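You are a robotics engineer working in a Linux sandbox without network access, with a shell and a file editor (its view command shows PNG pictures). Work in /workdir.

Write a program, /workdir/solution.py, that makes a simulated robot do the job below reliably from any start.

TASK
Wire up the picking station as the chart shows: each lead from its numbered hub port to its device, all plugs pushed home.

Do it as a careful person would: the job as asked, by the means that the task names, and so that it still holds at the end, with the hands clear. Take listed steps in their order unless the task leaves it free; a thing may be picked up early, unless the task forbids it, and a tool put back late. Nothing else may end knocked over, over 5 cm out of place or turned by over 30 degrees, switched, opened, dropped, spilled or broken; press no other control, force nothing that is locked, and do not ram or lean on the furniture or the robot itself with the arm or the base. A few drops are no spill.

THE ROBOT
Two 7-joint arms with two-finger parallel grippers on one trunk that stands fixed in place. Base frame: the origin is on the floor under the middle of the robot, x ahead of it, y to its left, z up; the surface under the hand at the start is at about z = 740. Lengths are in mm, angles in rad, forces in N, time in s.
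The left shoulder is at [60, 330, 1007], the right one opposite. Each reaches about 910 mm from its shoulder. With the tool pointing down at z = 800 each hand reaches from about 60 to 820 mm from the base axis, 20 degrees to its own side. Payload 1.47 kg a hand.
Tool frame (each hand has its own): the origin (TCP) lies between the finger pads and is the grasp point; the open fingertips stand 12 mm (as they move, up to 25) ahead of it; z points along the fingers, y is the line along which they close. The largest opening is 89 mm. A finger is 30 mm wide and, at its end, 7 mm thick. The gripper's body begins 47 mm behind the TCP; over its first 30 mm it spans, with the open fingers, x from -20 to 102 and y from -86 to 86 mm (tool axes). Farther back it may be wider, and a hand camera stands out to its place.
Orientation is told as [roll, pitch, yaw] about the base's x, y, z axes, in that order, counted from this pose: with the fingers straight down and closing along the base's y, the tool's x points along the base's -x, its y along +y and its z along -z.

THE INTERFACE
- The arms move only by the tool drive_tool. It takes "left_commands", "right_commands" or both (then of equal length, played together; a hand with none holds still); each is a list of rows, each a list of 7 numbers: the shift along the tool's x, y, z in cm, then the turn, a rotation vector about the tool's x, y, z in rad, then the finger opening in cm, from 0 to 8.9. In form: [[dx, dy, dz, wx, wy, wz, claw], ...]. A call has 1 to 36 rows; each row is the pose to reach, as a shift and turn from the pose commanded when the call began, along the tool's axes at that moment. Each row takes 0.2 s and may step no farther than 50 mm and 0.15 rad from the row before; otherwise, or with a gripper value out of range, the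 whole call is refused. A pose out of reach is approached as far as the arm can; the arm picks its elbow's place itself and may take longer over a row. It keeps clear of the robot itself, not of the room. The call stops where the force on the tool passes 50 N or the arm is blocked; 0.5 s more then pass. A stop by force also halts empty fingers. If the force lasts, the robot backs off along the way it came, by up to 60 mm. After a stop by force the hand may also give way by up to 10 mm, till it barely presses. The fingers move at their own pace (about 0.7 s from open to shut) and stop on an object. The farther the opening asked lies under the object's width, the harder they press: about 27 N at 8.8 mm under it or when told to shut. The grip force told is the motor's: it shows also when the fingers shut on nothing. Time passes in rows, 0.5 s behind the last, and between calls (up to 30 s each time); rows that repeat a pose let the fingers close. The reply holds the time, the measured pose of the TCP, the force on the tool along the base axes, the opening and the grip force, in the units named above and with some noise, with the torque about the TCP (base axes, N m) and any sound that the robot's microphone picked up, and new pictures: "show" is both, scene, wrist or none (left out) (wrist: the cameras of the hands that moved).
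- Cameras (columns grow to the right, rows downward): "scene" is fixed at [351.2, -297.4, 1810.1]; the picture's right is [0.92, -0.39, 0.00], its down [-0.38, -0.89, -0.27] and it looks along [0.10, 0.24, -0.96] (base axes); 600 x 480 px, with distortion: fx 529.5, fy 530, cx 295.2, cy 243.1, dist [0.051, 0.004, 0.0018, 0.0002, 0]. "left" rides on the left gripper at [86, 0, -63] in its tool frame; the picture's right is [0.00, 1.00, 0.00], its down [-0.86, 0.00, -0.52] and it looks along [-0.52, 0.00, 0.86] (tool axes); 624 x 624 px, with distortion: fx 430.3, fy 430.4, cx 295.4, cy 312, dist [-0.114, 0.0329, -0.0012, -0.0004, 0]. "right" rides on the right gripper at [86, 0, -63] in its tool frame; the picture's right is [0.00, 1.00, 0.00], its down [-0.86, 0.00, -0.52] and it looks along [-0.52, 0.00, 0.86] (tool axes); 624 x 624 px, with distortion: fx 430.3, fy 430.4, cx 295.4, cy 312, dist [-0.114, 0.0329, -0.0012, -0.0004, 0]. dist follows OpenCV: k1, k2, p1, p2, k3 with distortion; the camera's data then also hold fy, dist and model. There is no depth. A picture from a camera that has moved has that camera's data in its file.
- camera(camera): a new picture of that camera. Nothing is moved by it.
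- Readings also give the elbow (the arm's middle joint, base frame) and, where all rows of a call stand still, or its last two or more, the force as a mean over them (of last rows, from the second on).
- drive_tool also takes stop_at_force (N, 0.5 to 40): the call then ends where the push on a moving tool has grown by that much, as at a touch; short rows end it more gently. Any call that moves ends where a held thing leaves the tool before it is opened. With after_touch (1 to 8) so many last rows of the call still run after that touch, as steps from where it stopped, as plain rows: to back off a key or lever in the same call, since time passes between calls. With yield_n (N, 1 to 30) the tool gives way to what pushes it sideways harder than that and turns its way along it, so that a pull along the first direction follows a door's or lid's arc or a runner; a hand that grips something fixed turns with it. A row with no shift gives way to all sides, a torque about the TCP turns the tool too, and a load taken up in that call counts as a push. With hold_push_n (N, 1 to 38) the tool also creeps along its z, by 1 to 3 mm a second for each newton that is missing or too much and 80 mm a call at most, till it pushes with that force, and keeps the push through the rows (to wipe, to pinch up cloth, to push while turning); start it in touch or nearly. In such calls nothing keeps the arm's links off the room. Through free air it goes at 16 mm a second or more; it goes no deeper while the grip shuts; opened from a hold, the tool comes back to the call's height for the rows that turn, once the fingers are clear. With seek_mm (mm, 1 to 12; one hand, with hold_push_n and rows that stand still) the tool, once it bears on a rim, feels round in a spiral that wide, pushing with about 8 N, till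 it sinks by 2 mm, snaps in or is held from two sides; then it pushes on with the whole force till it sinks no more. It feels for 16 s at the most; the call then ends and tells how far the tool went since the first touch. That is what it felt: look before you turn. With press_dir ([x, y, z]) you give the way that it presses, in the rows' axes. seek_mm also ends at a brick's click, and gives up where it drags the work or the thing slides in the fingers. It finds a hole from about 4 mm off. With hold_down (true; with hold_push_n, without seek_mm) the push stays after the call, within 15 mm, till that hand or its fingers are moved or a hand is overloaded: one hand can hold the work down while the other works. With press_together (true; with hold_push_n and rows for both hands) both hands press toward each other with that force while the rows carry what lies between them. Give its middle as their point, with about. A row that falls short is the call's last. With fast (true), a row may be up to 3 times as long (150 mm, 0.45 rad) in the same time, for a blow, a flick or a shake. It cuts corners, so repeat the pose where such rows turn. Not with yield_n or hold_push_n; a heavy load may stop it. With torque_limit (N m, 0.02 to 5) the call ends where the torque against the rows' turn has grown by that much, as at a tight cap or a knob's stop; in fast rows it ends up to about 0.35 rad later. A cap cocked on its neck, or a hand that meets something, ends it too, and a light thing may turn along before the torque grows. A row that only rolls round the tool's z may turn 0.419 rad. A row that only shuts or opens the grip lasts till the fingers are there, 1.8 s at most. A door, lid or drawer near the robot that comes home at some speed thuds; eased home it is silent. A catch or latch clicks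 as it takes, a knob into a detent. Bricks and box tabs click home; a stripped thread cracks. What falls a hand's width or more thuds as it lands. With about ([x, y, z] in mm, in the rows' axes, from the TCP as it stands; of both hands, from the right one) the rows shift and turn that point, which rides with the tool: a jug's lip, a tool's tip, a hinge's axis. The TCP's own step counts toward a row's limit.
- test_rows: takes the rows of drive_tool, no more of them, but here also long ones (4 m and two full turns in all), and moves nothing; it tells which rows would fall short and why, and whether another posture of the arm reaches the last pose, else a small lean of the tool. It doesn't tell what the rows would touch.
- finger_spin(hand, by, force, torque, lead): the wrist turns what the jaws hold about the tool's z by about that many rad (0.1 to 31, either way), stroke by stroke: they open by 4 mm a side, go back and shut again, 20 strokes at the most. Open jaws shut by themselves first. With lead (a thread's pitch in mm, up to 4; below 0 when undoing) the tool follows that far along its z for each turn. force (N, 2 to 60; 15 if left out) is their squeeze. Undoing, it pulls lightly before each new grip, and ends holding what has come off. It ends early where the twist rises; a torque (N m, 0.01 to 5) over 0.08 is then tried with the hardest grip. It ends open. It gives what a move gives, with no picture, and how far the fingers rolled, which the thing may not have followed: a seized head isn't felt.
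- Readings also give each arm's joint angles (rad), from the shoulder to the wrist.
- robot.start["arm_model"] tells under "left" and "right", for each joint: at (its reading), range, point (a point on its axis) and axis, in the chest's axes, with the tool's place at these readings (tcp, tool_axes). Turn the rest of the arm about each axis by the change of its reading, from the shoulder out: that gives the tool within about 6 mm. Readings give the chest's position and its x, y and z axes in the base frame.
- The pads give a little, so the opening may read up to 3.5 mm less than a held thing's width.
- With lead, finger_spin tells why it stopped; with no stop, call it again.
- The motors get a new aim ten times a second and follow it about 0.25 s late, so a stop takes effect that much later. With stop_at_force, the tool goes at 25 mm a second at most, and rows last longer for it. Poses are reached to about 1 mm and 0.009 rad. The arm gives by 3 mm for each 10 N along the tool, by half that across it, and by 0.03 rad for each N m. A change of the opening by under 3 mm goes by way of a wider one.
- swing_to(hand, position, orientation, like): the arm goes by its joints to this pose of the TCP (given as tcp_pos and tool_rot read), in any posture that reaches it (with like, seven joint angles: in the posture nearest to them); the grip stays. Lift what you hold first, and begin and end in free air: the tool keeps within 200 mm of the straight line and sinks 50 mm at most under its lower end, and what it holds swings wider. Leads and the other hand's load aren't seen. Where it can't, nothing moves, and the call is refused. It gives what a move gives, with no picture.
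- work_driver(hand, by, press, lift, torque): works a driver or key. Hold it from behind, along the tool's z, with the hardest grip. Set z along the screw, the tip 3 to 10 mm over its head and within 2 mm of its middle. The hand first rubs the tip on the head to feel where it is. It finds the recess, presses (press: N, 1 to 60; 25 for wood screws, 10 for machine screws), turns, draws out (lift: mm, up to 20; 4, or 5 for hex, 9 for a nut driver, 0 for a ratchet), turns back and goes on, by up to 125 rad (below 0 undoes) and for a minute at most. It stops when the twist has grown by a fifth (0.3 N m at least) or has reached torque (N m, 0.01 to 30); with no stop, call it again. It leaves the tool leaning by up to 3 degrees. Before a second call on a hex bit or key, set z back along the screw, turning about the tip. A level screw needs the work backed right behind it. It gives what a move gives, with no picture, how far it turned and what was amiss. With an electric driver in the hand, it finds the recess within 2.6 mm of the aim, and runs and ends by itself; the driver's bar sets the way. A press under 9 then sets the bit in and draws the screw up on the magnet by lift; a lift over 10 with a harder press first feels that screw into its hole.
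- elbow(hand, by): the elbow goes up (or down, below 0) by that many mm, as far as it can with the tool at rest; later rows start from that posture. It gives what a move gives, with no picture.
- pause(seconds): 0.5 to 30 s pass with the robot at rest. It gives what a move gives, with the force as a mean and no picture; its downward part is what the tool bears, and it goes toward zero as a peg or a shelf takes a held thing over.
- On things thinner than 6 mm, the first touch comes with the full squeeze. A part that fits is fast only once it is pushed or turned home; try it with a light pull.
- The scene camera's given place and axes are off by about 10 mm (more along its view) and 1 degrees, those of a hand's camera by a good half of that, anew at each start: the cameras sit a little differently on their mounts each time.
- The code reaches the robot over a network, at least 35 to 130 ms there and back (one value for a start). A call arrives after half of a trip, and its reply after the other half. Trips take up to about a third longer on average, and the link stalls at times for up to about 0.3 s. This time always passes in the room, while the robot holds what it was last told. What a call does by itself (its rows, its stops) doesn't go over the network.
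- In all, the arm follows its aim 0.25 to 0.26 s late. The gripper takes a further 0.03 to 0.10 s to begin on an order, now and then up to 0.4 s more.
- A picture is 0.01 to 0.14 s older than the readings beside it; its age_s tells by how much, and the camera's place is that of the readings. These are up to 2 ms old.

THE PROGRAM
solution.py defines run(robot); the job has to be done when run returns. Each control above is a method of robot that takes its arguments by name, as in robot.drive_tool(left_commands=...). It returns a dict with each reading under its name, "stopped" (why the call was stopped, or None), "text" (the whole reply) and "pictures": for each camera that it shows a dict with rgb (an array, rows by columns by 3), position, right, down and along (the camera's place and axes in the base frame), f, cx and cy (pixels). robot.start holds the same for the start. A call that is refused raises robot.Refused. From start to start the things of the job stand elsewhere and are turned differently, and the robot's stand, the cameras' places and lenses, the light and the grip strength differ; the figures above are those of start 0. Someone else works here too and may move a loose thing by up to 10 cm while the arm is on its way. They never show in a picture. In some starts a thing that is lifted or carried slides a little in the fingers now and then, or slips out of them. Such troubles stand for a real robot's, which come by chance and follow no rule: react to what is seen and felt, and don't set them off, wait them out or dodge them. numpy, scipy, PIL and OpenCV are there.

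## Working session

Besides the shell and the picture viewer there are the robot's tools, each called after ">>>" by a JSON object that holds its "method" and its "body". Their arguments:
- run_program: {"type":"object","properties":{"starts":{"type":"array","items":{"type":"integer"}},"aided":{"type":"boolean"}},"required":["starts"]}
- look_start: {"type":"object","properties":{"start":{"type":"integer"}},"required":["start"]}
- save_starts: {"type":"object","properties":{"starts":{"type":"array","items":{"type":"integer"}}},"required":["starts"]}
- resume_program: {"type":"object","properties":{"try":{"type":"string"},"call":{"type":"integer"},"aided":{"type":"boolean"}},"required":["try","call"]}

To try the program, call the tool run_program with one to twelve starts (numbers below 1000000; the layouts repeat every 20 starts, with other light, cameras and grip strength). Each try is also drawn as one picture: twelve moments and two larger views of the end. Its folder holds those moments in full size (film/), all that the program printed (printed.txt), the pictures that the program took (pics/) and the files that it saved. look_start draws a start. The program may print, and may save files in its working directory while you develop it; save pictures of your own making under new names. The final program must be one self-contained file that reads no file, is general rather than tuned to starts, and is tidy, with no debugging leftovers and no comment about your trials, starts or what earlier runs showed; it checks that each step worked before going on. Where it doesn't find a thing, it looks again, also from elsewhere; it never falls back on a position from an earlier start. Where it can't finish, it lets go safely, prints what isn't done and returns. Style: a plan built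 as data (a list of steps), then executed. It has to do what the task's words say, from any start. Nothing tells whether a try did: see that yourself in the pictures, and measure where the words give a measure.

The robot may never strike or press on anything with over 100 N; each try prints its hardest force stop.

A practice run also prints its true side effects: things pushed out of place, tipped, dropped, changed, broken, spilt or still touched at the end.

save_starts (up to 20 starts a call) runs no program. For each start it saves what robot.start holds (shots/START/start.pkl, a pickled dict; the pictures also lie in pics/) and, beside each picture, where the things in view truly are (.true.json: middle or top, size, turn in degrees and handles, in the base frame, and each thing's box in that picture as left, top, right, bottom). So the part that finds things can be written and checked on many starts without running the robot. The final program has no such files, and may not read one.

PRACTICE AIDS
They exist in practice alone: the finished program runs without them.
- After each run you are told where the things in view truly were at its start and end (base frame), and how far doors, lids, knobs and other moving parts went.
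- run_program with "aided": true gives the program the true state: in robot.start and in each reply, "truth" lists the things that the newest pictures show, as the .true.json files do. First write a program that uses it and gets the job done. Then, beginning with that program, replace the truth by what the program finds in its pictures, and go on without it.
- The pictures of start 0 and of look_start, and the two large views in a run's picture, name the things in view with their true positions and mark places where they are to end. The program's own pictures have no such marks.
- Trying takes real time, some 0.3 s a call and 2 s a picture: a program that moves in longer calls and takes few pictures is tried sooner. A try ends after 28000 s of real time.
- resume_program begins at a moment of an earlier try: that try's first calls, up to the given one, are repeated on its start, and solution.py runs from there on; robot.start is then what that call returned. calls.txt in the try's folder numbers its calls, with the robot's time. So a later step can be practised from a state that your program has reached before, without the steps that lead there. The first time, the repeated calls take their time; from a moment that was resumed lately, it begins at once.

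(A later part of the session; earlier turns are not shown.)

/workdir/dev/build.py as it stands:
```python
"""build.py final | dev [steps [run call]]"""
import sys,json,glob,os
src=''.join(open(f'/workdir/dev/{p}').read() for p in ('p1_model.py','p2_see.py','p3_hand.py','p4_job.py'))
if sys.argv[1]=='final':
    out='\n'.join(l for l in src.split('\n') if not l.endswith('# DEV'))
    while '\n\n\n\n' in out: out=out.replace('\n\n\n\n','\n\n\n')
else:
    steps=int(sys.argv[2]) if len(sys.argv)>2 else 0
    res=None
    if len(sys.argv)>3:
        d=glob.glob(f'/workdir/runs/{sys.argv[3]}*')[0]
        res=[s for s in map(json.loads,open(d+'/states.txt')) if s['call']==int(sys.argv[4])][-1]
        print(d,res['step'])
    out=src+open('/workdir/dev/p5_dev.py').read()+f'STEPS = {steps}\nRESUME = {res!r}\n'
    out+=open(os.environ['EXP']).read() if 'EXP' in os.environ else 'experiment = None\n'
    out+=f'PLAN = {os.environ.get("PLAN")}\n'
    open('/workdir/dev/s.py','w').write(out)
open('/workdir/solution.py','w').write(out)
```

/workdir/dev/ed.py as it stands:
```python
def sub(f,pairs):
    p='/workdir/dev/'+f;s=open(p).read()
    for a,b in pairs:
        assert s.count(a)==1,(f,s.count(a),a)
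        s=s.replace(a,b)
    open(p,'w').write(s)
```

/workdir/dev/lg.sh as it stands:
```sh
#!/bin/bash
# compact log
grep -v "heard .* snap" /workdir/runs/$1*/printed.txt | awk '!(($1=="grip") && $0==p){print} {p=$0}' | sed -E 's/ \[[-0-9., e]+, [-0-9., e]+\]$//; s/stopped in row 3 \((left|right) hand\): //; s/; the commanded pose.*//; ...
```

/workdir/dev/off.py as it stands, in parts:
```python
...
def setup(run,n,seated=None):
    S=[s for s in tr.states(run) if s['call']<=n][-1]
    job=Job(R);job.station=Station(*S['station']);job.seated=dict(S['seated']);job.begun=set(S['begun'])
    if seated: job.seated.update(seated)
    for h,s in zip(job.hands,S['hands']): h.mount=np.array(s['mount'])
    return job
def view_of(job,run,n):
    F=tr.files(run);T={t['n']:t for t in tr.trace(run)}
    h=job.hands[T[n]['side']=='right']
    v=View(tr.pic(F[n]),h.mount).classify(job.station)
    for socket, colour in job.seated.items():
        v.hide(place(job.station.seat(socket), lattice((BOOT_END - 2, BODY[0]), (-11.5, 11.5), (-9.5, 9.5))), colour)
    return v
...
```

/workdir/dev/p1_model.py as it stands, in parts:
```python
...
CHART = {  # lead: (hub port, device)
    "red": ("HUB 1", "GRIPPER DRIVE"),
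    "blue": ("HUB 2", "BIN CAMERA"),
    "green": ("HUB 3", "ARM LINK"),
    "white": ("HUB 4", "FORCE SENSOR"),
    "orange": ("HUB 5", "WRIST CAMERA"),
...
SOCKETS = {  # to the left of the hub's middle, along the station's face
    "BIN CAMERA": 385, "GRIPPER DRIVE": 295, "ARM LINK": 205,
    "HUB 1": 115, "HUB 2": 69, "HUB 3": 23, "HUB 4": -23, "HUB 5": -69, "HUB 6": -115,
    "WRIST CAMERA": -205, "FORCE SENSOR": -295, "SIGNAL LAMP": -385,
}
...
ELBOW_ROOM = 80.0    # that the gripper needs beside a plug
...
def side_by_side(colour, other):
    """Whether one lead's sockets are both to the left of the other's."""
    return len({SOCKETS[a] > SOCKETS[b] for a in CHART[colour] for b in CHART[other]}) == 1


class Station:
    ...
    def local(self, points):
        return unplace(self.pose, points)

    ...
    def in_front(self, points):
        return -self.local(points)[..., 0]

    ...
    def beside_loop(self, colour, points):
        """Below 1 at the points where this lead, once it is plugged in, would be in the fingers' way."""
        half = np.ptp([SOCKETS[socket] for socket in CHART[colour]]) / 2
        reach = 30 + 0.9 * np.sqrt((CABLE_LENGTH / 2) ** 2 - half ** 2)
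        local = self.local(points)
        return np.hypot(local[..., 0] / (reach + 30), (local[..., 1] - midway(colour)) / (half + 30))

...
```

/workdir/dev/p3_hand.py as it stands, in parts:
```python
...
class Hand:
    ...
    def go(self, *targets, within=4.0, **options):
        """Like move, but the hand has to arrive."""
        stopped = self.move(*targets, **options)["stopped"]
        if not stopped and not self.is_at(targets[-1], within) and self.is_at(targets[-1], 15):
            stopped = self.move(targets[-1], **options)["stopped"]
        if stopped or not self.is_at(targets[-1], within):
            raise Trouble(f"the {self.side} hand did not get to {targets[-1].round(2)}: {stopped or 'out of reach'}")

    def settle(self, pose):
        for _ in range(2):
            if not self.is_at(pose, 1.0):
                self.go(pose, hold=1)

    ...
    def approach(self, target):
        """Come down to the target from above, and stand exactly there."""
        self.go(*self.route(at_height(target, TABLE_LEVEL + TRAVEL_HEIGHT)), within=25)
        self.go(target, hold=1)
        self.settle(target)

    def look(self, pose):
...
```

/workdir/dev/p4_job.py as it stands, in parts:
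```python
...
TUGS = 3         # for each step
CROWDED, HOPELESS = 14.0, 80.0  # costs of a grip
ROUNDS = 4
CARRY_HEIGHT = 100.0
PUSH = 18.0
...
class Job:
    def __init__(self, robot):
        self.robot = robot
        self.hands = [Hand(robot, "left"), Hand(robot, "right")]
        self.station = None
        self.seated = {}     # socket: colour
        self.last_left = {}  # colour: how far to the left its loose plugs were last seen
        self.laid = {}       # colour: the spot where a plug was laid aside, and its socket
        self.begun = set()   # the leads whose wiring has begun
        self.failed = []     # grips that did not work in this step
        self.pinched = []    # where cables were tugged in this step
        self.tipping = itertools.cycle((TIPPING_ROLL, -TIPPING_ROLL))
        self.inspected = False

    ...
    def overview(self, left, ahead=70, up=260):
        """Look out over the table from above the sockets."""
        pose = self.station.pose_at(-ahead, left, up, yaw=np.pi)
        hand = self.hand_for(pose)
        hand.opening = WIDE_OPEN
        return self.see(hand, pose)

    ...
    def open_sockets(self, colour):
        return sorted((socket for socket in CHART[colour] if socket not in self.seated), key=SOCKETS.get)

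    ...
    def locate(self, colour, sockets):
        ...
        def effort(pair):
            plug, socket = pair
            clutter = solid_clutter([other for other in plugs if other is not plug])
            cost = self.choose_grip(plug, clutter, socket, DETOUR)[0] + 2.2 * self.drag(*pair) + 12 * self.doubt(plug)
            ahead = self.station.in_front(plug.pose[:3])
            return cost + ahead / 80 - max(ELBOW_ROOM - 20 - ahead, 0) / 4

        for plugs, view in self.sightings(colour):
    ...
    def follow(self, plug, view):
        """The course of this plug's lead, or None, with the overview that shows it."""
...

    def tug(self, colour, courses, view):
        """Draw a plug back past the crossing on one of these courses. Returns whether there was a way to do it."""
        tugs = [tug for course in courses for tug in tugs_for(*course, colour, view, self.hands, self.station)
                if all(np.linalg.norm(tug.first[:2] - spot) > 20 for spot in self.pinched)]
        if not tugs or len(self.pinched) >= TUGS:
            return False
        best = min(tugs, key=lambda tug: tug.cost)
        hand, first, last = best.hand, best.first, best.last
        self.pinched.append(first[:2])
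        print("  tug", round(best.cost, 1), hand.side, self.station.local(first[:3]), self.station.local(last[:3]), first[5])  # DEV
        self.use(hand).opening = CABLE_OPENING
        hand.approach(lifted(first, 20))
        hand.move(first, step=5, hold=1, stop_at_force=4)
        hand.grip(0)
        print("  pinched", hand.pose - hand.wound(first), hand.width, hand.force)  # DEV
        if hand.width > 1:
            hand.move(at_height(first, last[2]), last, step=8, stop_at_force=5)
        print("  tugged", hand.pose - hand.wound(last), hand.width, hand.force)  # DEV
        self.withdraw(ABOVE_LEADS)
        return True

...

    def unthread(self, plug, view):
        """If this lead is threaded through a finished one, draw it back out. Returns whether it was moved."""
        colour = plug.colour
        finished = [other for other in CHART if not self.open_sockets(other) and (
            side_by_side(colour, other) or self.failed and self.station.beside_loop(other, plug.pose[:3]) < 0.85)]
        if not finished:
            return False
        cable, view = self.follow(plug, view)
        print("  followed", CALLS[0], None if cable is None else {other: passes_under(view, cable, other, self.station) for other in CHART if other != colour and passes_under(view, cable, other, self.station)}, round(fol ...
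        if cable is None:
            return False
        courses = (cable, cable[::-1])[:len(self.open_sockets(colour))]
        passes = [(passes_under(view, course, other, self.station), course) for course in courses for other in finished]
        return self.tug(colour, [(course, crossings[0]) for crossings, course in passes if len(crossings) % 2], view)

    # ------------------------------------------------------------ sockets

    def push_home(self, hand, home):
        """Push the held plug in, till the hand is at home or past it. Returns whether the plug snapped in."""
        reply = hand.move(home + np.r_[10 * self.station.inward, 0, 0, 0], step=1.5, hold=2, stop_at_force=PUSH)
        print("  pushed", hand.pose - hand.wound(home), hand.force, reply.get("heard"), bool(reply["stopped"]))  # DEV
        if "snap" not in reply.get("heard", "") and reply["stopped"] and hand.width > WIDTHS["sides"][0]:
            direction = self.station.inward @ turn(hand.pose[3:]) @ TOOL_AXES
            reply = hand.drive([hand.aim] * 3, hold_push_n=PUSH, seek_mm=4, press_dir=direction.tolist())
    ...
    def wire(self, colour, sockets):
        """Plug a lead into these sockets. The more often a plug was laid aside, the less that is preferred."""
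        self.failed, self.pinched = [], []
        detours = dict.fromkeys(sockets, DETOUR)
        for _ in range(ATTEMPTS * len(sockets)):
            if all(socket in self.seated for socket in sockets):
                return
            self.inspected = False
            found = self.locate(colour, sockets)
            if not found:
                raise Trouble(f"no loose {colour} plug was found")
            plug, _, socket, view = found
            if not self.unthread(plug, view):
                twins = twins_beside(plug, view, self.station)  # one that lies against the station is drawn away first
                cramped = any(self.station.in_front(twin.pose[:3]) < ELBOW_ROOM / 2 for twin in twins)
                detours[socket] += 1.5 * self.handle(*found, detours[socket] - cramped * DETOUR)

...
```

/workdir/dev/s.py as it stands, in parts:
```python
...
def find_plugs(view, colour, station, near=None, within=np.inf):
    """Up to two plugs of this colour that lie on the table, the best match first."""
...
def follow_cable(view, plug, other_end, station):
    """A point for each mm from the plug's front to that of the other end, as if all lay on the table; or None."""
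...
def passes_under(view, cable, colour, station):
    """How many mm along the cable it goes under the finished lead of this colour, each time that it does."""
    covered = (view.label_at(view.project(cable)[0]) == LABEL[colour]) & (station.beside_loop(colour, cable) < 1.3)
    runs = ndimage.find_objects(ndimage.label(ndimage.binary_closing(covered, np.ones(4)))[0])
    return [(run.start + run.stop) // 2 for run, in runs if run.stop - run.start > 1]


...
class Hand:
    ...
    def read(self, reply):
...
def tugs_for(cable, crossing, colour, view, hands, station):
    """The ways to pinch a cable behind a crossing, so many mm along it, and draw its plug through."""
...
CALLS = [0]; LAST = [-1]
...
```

```bash
cd /workdir/dev; python3 - <<'EOF'
s=open('p4_job.py').read()
a=s.index('    def unthread(');b=s.index('    # ------------------------------------------------------------ sockets')
s=s[:a]+'''    def threads(self, plug, view):
        """Where this lead is threaded through a finished one: pairs of a course and the crossing, and their overview."""
        colour = plug.colour
        finished = [other for other in CHART if not self.open_sockets(other) and (
            side_by_side(colour, other) or self.failed and self.station.beside_loop(other, plug.pose[:3]) < 0.85)]
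        cable, view = self.follow(plug, view) if finished else (None, view)
        if finished: print("  followed", CALLS[0], None if cable is None else {other: passes_under(view, cable, other, self.station) for other in CHART if other != colour and passes_under(view, cable, other, self.station)}, round(follow_cable.cost, 1))  # DEV
        courses = () if cable is None else (cable, cable[::-1])[:len(self.open_sockets(colour))]
        passes = [(course, passes_under(view, course, other, self.station)) for course in courses for other in finished]
        return [(course, crossings[0]) for course, crossings in passes if len(crossings) % 2], view

    def unthread(self, plug, socket, view):
        """Draw a threaded lead back out, or else begin at its socket near the crossing. Returns whether to look again."""
        threads, view = self.threads(plug, view)
        if not threads:
            return False
        if self.tug(plug.colour, threads, view, np.inf if self.failed else EASY_TUG):
            return True
        course, crossing = threads[0]
        left = self.station.local(course[crossing])[1]
        planned = self.first.get(plug.colour, socket)
        self.first[plug.colour] = min(self.open_sockets(plug.colour), key=lambda other: abs(SOCKETS[other] - left))
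        print("  first", self.first)  # DEV
        return self.first[plug.colour] != planned

'''+s[b:]
open('p4_job.py','w').write(s)
from ed import sub
sub('p4_job.py',[("def tug(self, colour, courses, view):","def tug(self, colour, courses, view, limit=np.inf):"),
("if all(np.linalg.norm(tug.first[:2] - spot) > 20 for spot in self.pinched)]","if tug.cost < limit and all(np.linalg.norm(tug.first[:2] - spot) > 20 for spot in self.pinched)]"),
("if not self.unthread(plug, view):","if not self.unthread(plug, socket, view):"),
("CROWDED, HOPELESS = 14.0, 80.0  # costs of a grip\n","CROWDED, HOPELESS = 14.0, 80.0  # costs of a grip\nEASY_TUG = 9.0   # cost of a tug that is tried before any grip has failed\n"),
("""        self.begun = set()""","""        self.first = {}      # colour: the socket to begin with
        self.begun = set()"""),
("""            ahead = self.station.in_front(plug.pose[:3])
            return cost + ahead / 80 - max(ELBOW_ROOM - 20 - ahead, 0) / 4
""","""            ahead = self.station.in_front(plug.pose[:3])
            return cost + ahead / 80 - max(ELBOW_ROOM - 20 - ahead, 0) / 4 - 20 * (socket == self.first.get(colour))
"""),
])
EOF
python3 build.py dev; cat > w15.py <<'EOF'
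from off import *
for run,n,col,other in (('016_start52',262,'green','orange'),('023_start112',235,'green','orange'),('017_start72',316,'green','orange')):
    job=setup(run,n);v=view_of(job,run,n)
    P=find_plugs(v,col,job.station)
    c=follow_cable(v,P[0],P[1].pose,job.station)
    for course in (c,c[::-1]):
        X=passes_under(v,course,other,job.station)
        T=sorted(tugs_for(course,X[0],col,v,job.hands,job.station),key=lambda t:t.cost)
        for t in T[:1]: print(run,X,round(t.cost,1),job.station.local(t.first[:3]),job.station.local(t.last[:3]),t.first[5],t.last[5])
EOF
python3 w15.py
```

```text
016_start52 [74] 4.2 [-158.34  -44.84   25.6 ] [-95.21  56.06  39.6 ] 4.046336138197412 4.046336138197412
023_start112 [243] 17.6 [-178.22  -78.65   25.6 ] [-171.9  -465.67   39.6 ] -2.912413194120984 -1.8470268491886381
023_start112 [221] 12.6 [-134.92  -56.07   25.6 ] [-140.89  291.55   39.6 ] -2.797356086342076 -4.489505462086479
017_start72 [232] 11.5 [-177.51  -73.23   25.6 ] [-197.25 -457.49   39.6 ] -2.5991984331056526 -1.8993365710237922
017_start72 [228] 10.8 [-171.42  -41.25   25.6 ] [-113.    327.63   39.6 ] 2.3063665541659133 2.3063665541659133
```

```bash
cd /workdir/dev; sed -i 's/^EASY_TUG = 9.0 /EASY_TUG = 8.0 /' p4_job.py; python3 build.py dev 0 023_start112 231
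```

```text
/workdir/runs/023_start112 ['wire', ['green', ['HUB 3', 'ARM LINK']]]
```

>>> {"method": "resume_program", "body": {"try": "023_start112", "call": 231}}

```text
start 112: the program ran to its end; ended at 846 s after 97 calls; force stops 0; side effects: none; picture: runs/029_start112/film.png
truly, at the start (base frame, mm): blue lead middle [376.0, 194.0, 742.0]; blue plug middle [285.0, 114.0, 746.0], turned 144.0 degrees; blue plug middle [320.0, 87.0, 746.0], turned 142.0 degrees; red lead middle [389.0, 269.0, 745.0]; red plug middle [425.0, 151.0, 747.0], turned -152.0 degrees; red plug middle [476.0, 183.0, 747.0], turned -146.0 degrees; green lead middle [378.0, -100.0, 742.0]; green plug middle [322.0, -211.0, 746.0], turned 169.0 degrees; green plug middle [378.0, -224.0, 747.0], turned 167.0 degrees; orange lead middle [402.0, -118.0, 743.0]; orange plug middle [421.0, 2.0, 747.0], turned -20.0 degrees; orange plug middle [461.0, -14.0, 746.0], turned -23.0 degrees; white lead middle [281.0, -418.0, 742.0]; white plug middle [296.0, -296.0, 746.0], turned -17.0 degrees; white plug middle [338.0, -309.0, 746.0], turned -17.0 degrees; yellow lead middle [422.0, -425.0, 742.0]
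truly, at the end (base frame, mm): blue lead middle [464.0, 129.0, 769.0]; blue plug middle [530.0, -31.0, 785.0], turned -90.0 degrees; blue plug middle [530.0, 285.0, 785.0], turned -89.0 degrees; red lead middle [434.0, 133.0, 757.0]; red plug middle [531.0, 15.0, 785.0], turned -90.0 degrees; red plug middle [530.0, 195.0, 784.0], turned -90.0 degrees; green lead middle [423.0, 14.0, 763.0]; green plug middle [532.0, -77.0, 785.0], turned -90.0 degrees; green plug middle [532.0, 105.0, 785.0], turned -90.0 degrees; orange lead middle [420.0, -221.0, 762.0]; orange plug middle [530.0, -168.0, 785.0], turned -91.0 degrees; orange plug middle [531.0, -305.0, 785.0], turned -90.0 degrees; white lead middle [436.0, -259.0, 768.0]; white plug middle [533.0, -123.0, 785.0], turned -90.0 degrees; white plug middle [533.0, -395.0, 785.0], turned -90.0 degrees; yellow lead middle [437.0, -350.0, 762.0]
2p-0.03h-131m0.12 gr[-239.4, -126.5, 6.5]r0.00p0.00h-139m0.13
  followed 252 {'white': [148, 287], 'orange': [225]} 21.9
  tug 12.6 left [-135.14  -56.9    25.6 ] [-150.44  294.42   39.6 ] -2.7990976218095684
  pinched [ 0.04 -1.07 -0.77  0.   -0.    0.  ] 4.0 [0.14 0.04 0.34]
  tugged [ 0.68 -0.41  0.23  0.   -0.01  0.  ] 4.0 [ 0.2 -0.3 -0.8]
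  swing left [ 380.2   509.2  1079.9     0.      0.      3.14] [-2.25  0.84  2.24  2.04 -0.63  1.68  0.11]
  overview #267 gr[-121.1, 1.6, 6.5]r0.00p0.00h-54m0.15
  close #270 gr[-121.3, 1.6, 6.5]r0.00p0.00h-54m0.13
  followed 270 None 21.9
  grip ARM LINK right sides (-6.5, 0) 27.0 [418.69 -93.13 767.67   0.     0.     2.2 ] 1.18 3.06 True
  gripped [ 0.01  0.83  0.03  0.    0.01 -0.  ] 16.6 [0.15 0.22 0.08]
   heard 278 snap
  pushed [ 1.27  0.71  0.3   0.01 -0.01  0.01] [-15.82  -6.24   7.05] snap True
  overview #283 gr[-266.0, 294.1, 6.5]r0.00p0.00h-169m0.14
  close #286 gr[-266.0, 293.5, 6.5]r0.00p0.00h-169m0.10
  followed 286 {'red': [200], 'blue': [205, 346]} 26.6
  grip HUB 3 left sides (-6.5, 0) 27.0 [284.43 195.11 767.67   0.     0.     0.2 ] 0.62 2.44 True
  gripped [-0.63  0.59  0.03  0.    0.    0.  ] 17.0 [-0.02 -0.01  0.41]
   heard 297 snap
  pushed [ 1.73 -0.05  0.1  -0.01 -0.01 -0.  ] [-15.64   5.05   6.45] snap True
== inspect () call 299 t 783.5
  inspect {'BIN CAMERA': np.float64(0.0), 'GRIPPER DRIVE': np.float64(1.25), 'ARM LINK': np.float64(0.0)} 300
  pressed again GRIPPER DRIVE True [ 1.24 -0.19  0.93 -0.   -0.   -0.  ] [-0.8 -0.9  1.8]
  inspect {'HUB 1': np.float64(-1.0), 'HUB 2': np.float64(-0.75), 'HUB 3': np.float64(-0.75)} 311
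  inspect {'HUB 6': np.float64(-0.75), 'HUB 5': np.float64(-0.75), 'HUB 4': np.float64(-0.75)} 312
  inspect {'SIGNAL LAMP': np.float64(-1.25), 'FORCE SENSOR': np.float64(-1.0), 'WRIST CAMERA': np.float64(-0.25)} 313
  pressed again WRIST CAMERA True [-1.4   0.01  0.93  0.   -0.01 -0.  ] [-1.9 -2.3  0.7]
== inspect () call 320 t 822.8
  inspect {'BIN CAMERA': np.float64(0.5), 'GRIPPER DRIVE': np.float64(0.75), 'ARM LINK': np.float64(0.5)} 322
  inspect {'HUB 1': np.float64(-0.25), 'HUB 2': np.float64(-0.5), 'HUB 3': np.float64(-0.5)} 324
  inspect {'HUB 6': np.float64(-0.5), 'HUB 5': np.float64(-0.5), 'HUB 4': np.float64(-0.75)} 325
  inspect {'SIGNAL LAMP': np.float64(-1.0), 'FORCE SENSOR': np.float64(-0.5), 'WRIST CAMERA': np.float64(-0.75)} 326
== inspect () call 326 t 840.3
== inspect () call 326 t 840.3
== park () call 326 t 840.3
== end () call 328 t 846.1
```

```bash
cd /workdir/dev; bash lg.sh 029 170 | grep -v "^ gripped\|swing\|^ overview #[0-9]* $" | head -50
```

```text
== wire ('green', ('HUB 3', 'ARM LINK')) call 231 t 575.0
 overview #235 gr[-241.3, -100.5]h-133m0.20 gr[-238.9, -125.4]h-138m0.21
 close #238 gr[-242.7, -101.2]h-131m0.17 gr[-239.4, -125.9]h-139m0.18
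 followed 238 {'white': [187, 321], 'orange': [246]} 20.5
 first {'green': 'HUB 3'}
 overview #239 gr[-238.8, -125.6]h-139m0.21 gr[-241.2, -100.6]h-133m0.22
 close #242 gr[-242.7, -101.5]h-131m0.13 gr[-239.4, -126.5]h-139m0.15
 followed 242 {'white': [182, 320], 'orange': [240]} 20.4
 first {'green': 'HUB 3'}
 grip HUB 3 right boot (-31, 0) 12 [ 319.14 -180.87 768.15 0. 0.17 -2.29] 3.94 7.94 False
green lead: the fingers did not get down beside the plug
 overview #249 gr[-243.9, -100.8]h-132m0.18 gr[-238.8, -125.9]h-140m0.23
 close #252 gr[-243.5, -100.8, 7.6]r0.12p-0.03h-131m0.12 gr[-239.4, -126.5]h-139m0.13
 followed 252 {'white': [148, 287], 'orange': [225]} 21.9
 tug 12.6 left [-135.14 -56.9 25.6 ] [-150.44 294.42 39.6 ] -2.7990976218095684
 pinched [ 0.04 -1.07 -0.77 0. -0. 0. ] 4.0 [0.14 0.04 0.34]
 tugged [ 0.68 -0.41 0.23 0. -0.01 0. ] 4.0 [ 0.2 -0.3 -0.8]
 overview #267 gr[-121.1, 1.6]h-54m0.15
 close #270 gr[-121.3, 1.6]h-54m0.13
 followed 270 None 21.9
 grip ARM LINK right sides (-6.5, 0) 27.0 [418.69 -93.13 767.67 0. 0. 2.2 ] 1.18 3.06 True
 pushed [ 1.27 0.71 0.3 0.01 -0.01 0.01] [-15.82 -6.24 7.05] snap True
 overview #283 gr[-266.0, 294.1]h-169m0.14
 close #286 gr[-266.0, 293.5]h-169m0.10
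 followed 286 {'red': [200], 'blue': [205, 346]} 26.6
 grip HUB 3 left sides (-6.5, 0) 27.0 [284.43 195.11 767.67 0. 0. 0.2 ] 0.62 2.44 True
 pushed [ 1.73 -0.05 0.1 -0.01 -0.01 -0. ] [-15.64 5.05 6.45] snap True
== inspect () call 299 t 783.5
 inspect {'BIN CAMERA': np.float64(0.0), 'GRIPPER DRIVE': np.float64(1.25), 'ARM LINK': np.float64(0.0)} 300
 pressed again GRIPPER DRIVE True [ 1.24 -0.19 0.93 -0. -0. -0. ] [-0.8 -0.9 1.8]
 inspect {'HUB 1': np.float64(-1.0), 'HUB 2': np.float64(-0.75), 'HUB 3': np.float64(-0.75)} 311
 inspect {'HUB 6': np.float64(-0.75), 'HUB 5': np.float64(-0.75), 'HUB 4': np.float64(-0.75)} 312
 inspect {'SIGNAL LAMP': np.float64(-1.25), 'FORCE SENSOR': np.float64(-1.0), 'WRIST CAMERA': np.float64(-0.25)} 313
 pressed again WRIST CAMERA True [-1.4 0.01 0.93 0. -0.01 -0. ] [-1.9 -2.3 0.7]
== inspect () call 320 t 822.8
 inspect {'BIN CAMERA': np.float64(0.5), 'GRIPPER DRIVE': np.float64(0.75), 'ARM LINK': np.float64(0.5)} 322
 inspect {'HUB 1': np.float64(-0.25), 'HUB 2': np.float64(-0.5), 'HUB 3': np.float64(-0.5)} 324
 inspect {'HUB 6': np.float64(-0.5), 'HUB 5': np.float64(-0.5), 'HUB 4': np.float64(-0.75)} 325
 inspect {'SIGNAL LAMP': np.float64(-1.0), 'FORCE SENSOR': np.float64(-0.5), 'WRIST CAMERA': np.float64(-0.75)} 326
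== inspect () call 326 t 840.3
== inspect () call 326 t 840.3
== park () call 326 t 840.3
== end () call 328 t 846.1
```

```bash
cd /workdir/dev; python3 - <<'EOF'
from ed import sub
sub('p3_hand.py',[("""        self.go(target, hold=1)
        self.settle(target)
""","""        self.go(target, step=10, hold=1, stop_at_force=10)
        self.settle(target)
""")])
EOF
mkdir -p old19; cp p*.py old19/; python3 build.py dev; cat res.py
```

```text
"""res.py RUNPREFIX : short overview of oddities per run"""
import sys,glob,re,os
for d in sorted(glob.glob(f'/workdir/runs/{sys.argv[1]}*')):
    L=open(d+'/printed.txt').read().split('\n')
    print('####',os.path.basename(d),[l for l in L if l.startswith('== end')])
    for l in L:
        s=l.strip()
        if not s or re.match(r'(==|overview|close|room|followed|gripped|calibration|station|table|swing|inspect|squared)',s): continue
        if re.match(r'heard \d+ snap$',s) or (s.startswith('pushed') and 'snap' in s) or (s.startswith('grip') and s.endswith('True') and float(s.split()[-3])<4): continue
        s=re.sub(r' +',' ',s); s=re.sub(r'stopped in row \d+ \(\w+ hand\): ','',s); s=re.sub(r'; the commanded pose.*','',s)
        print('  ',s[:170])
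```

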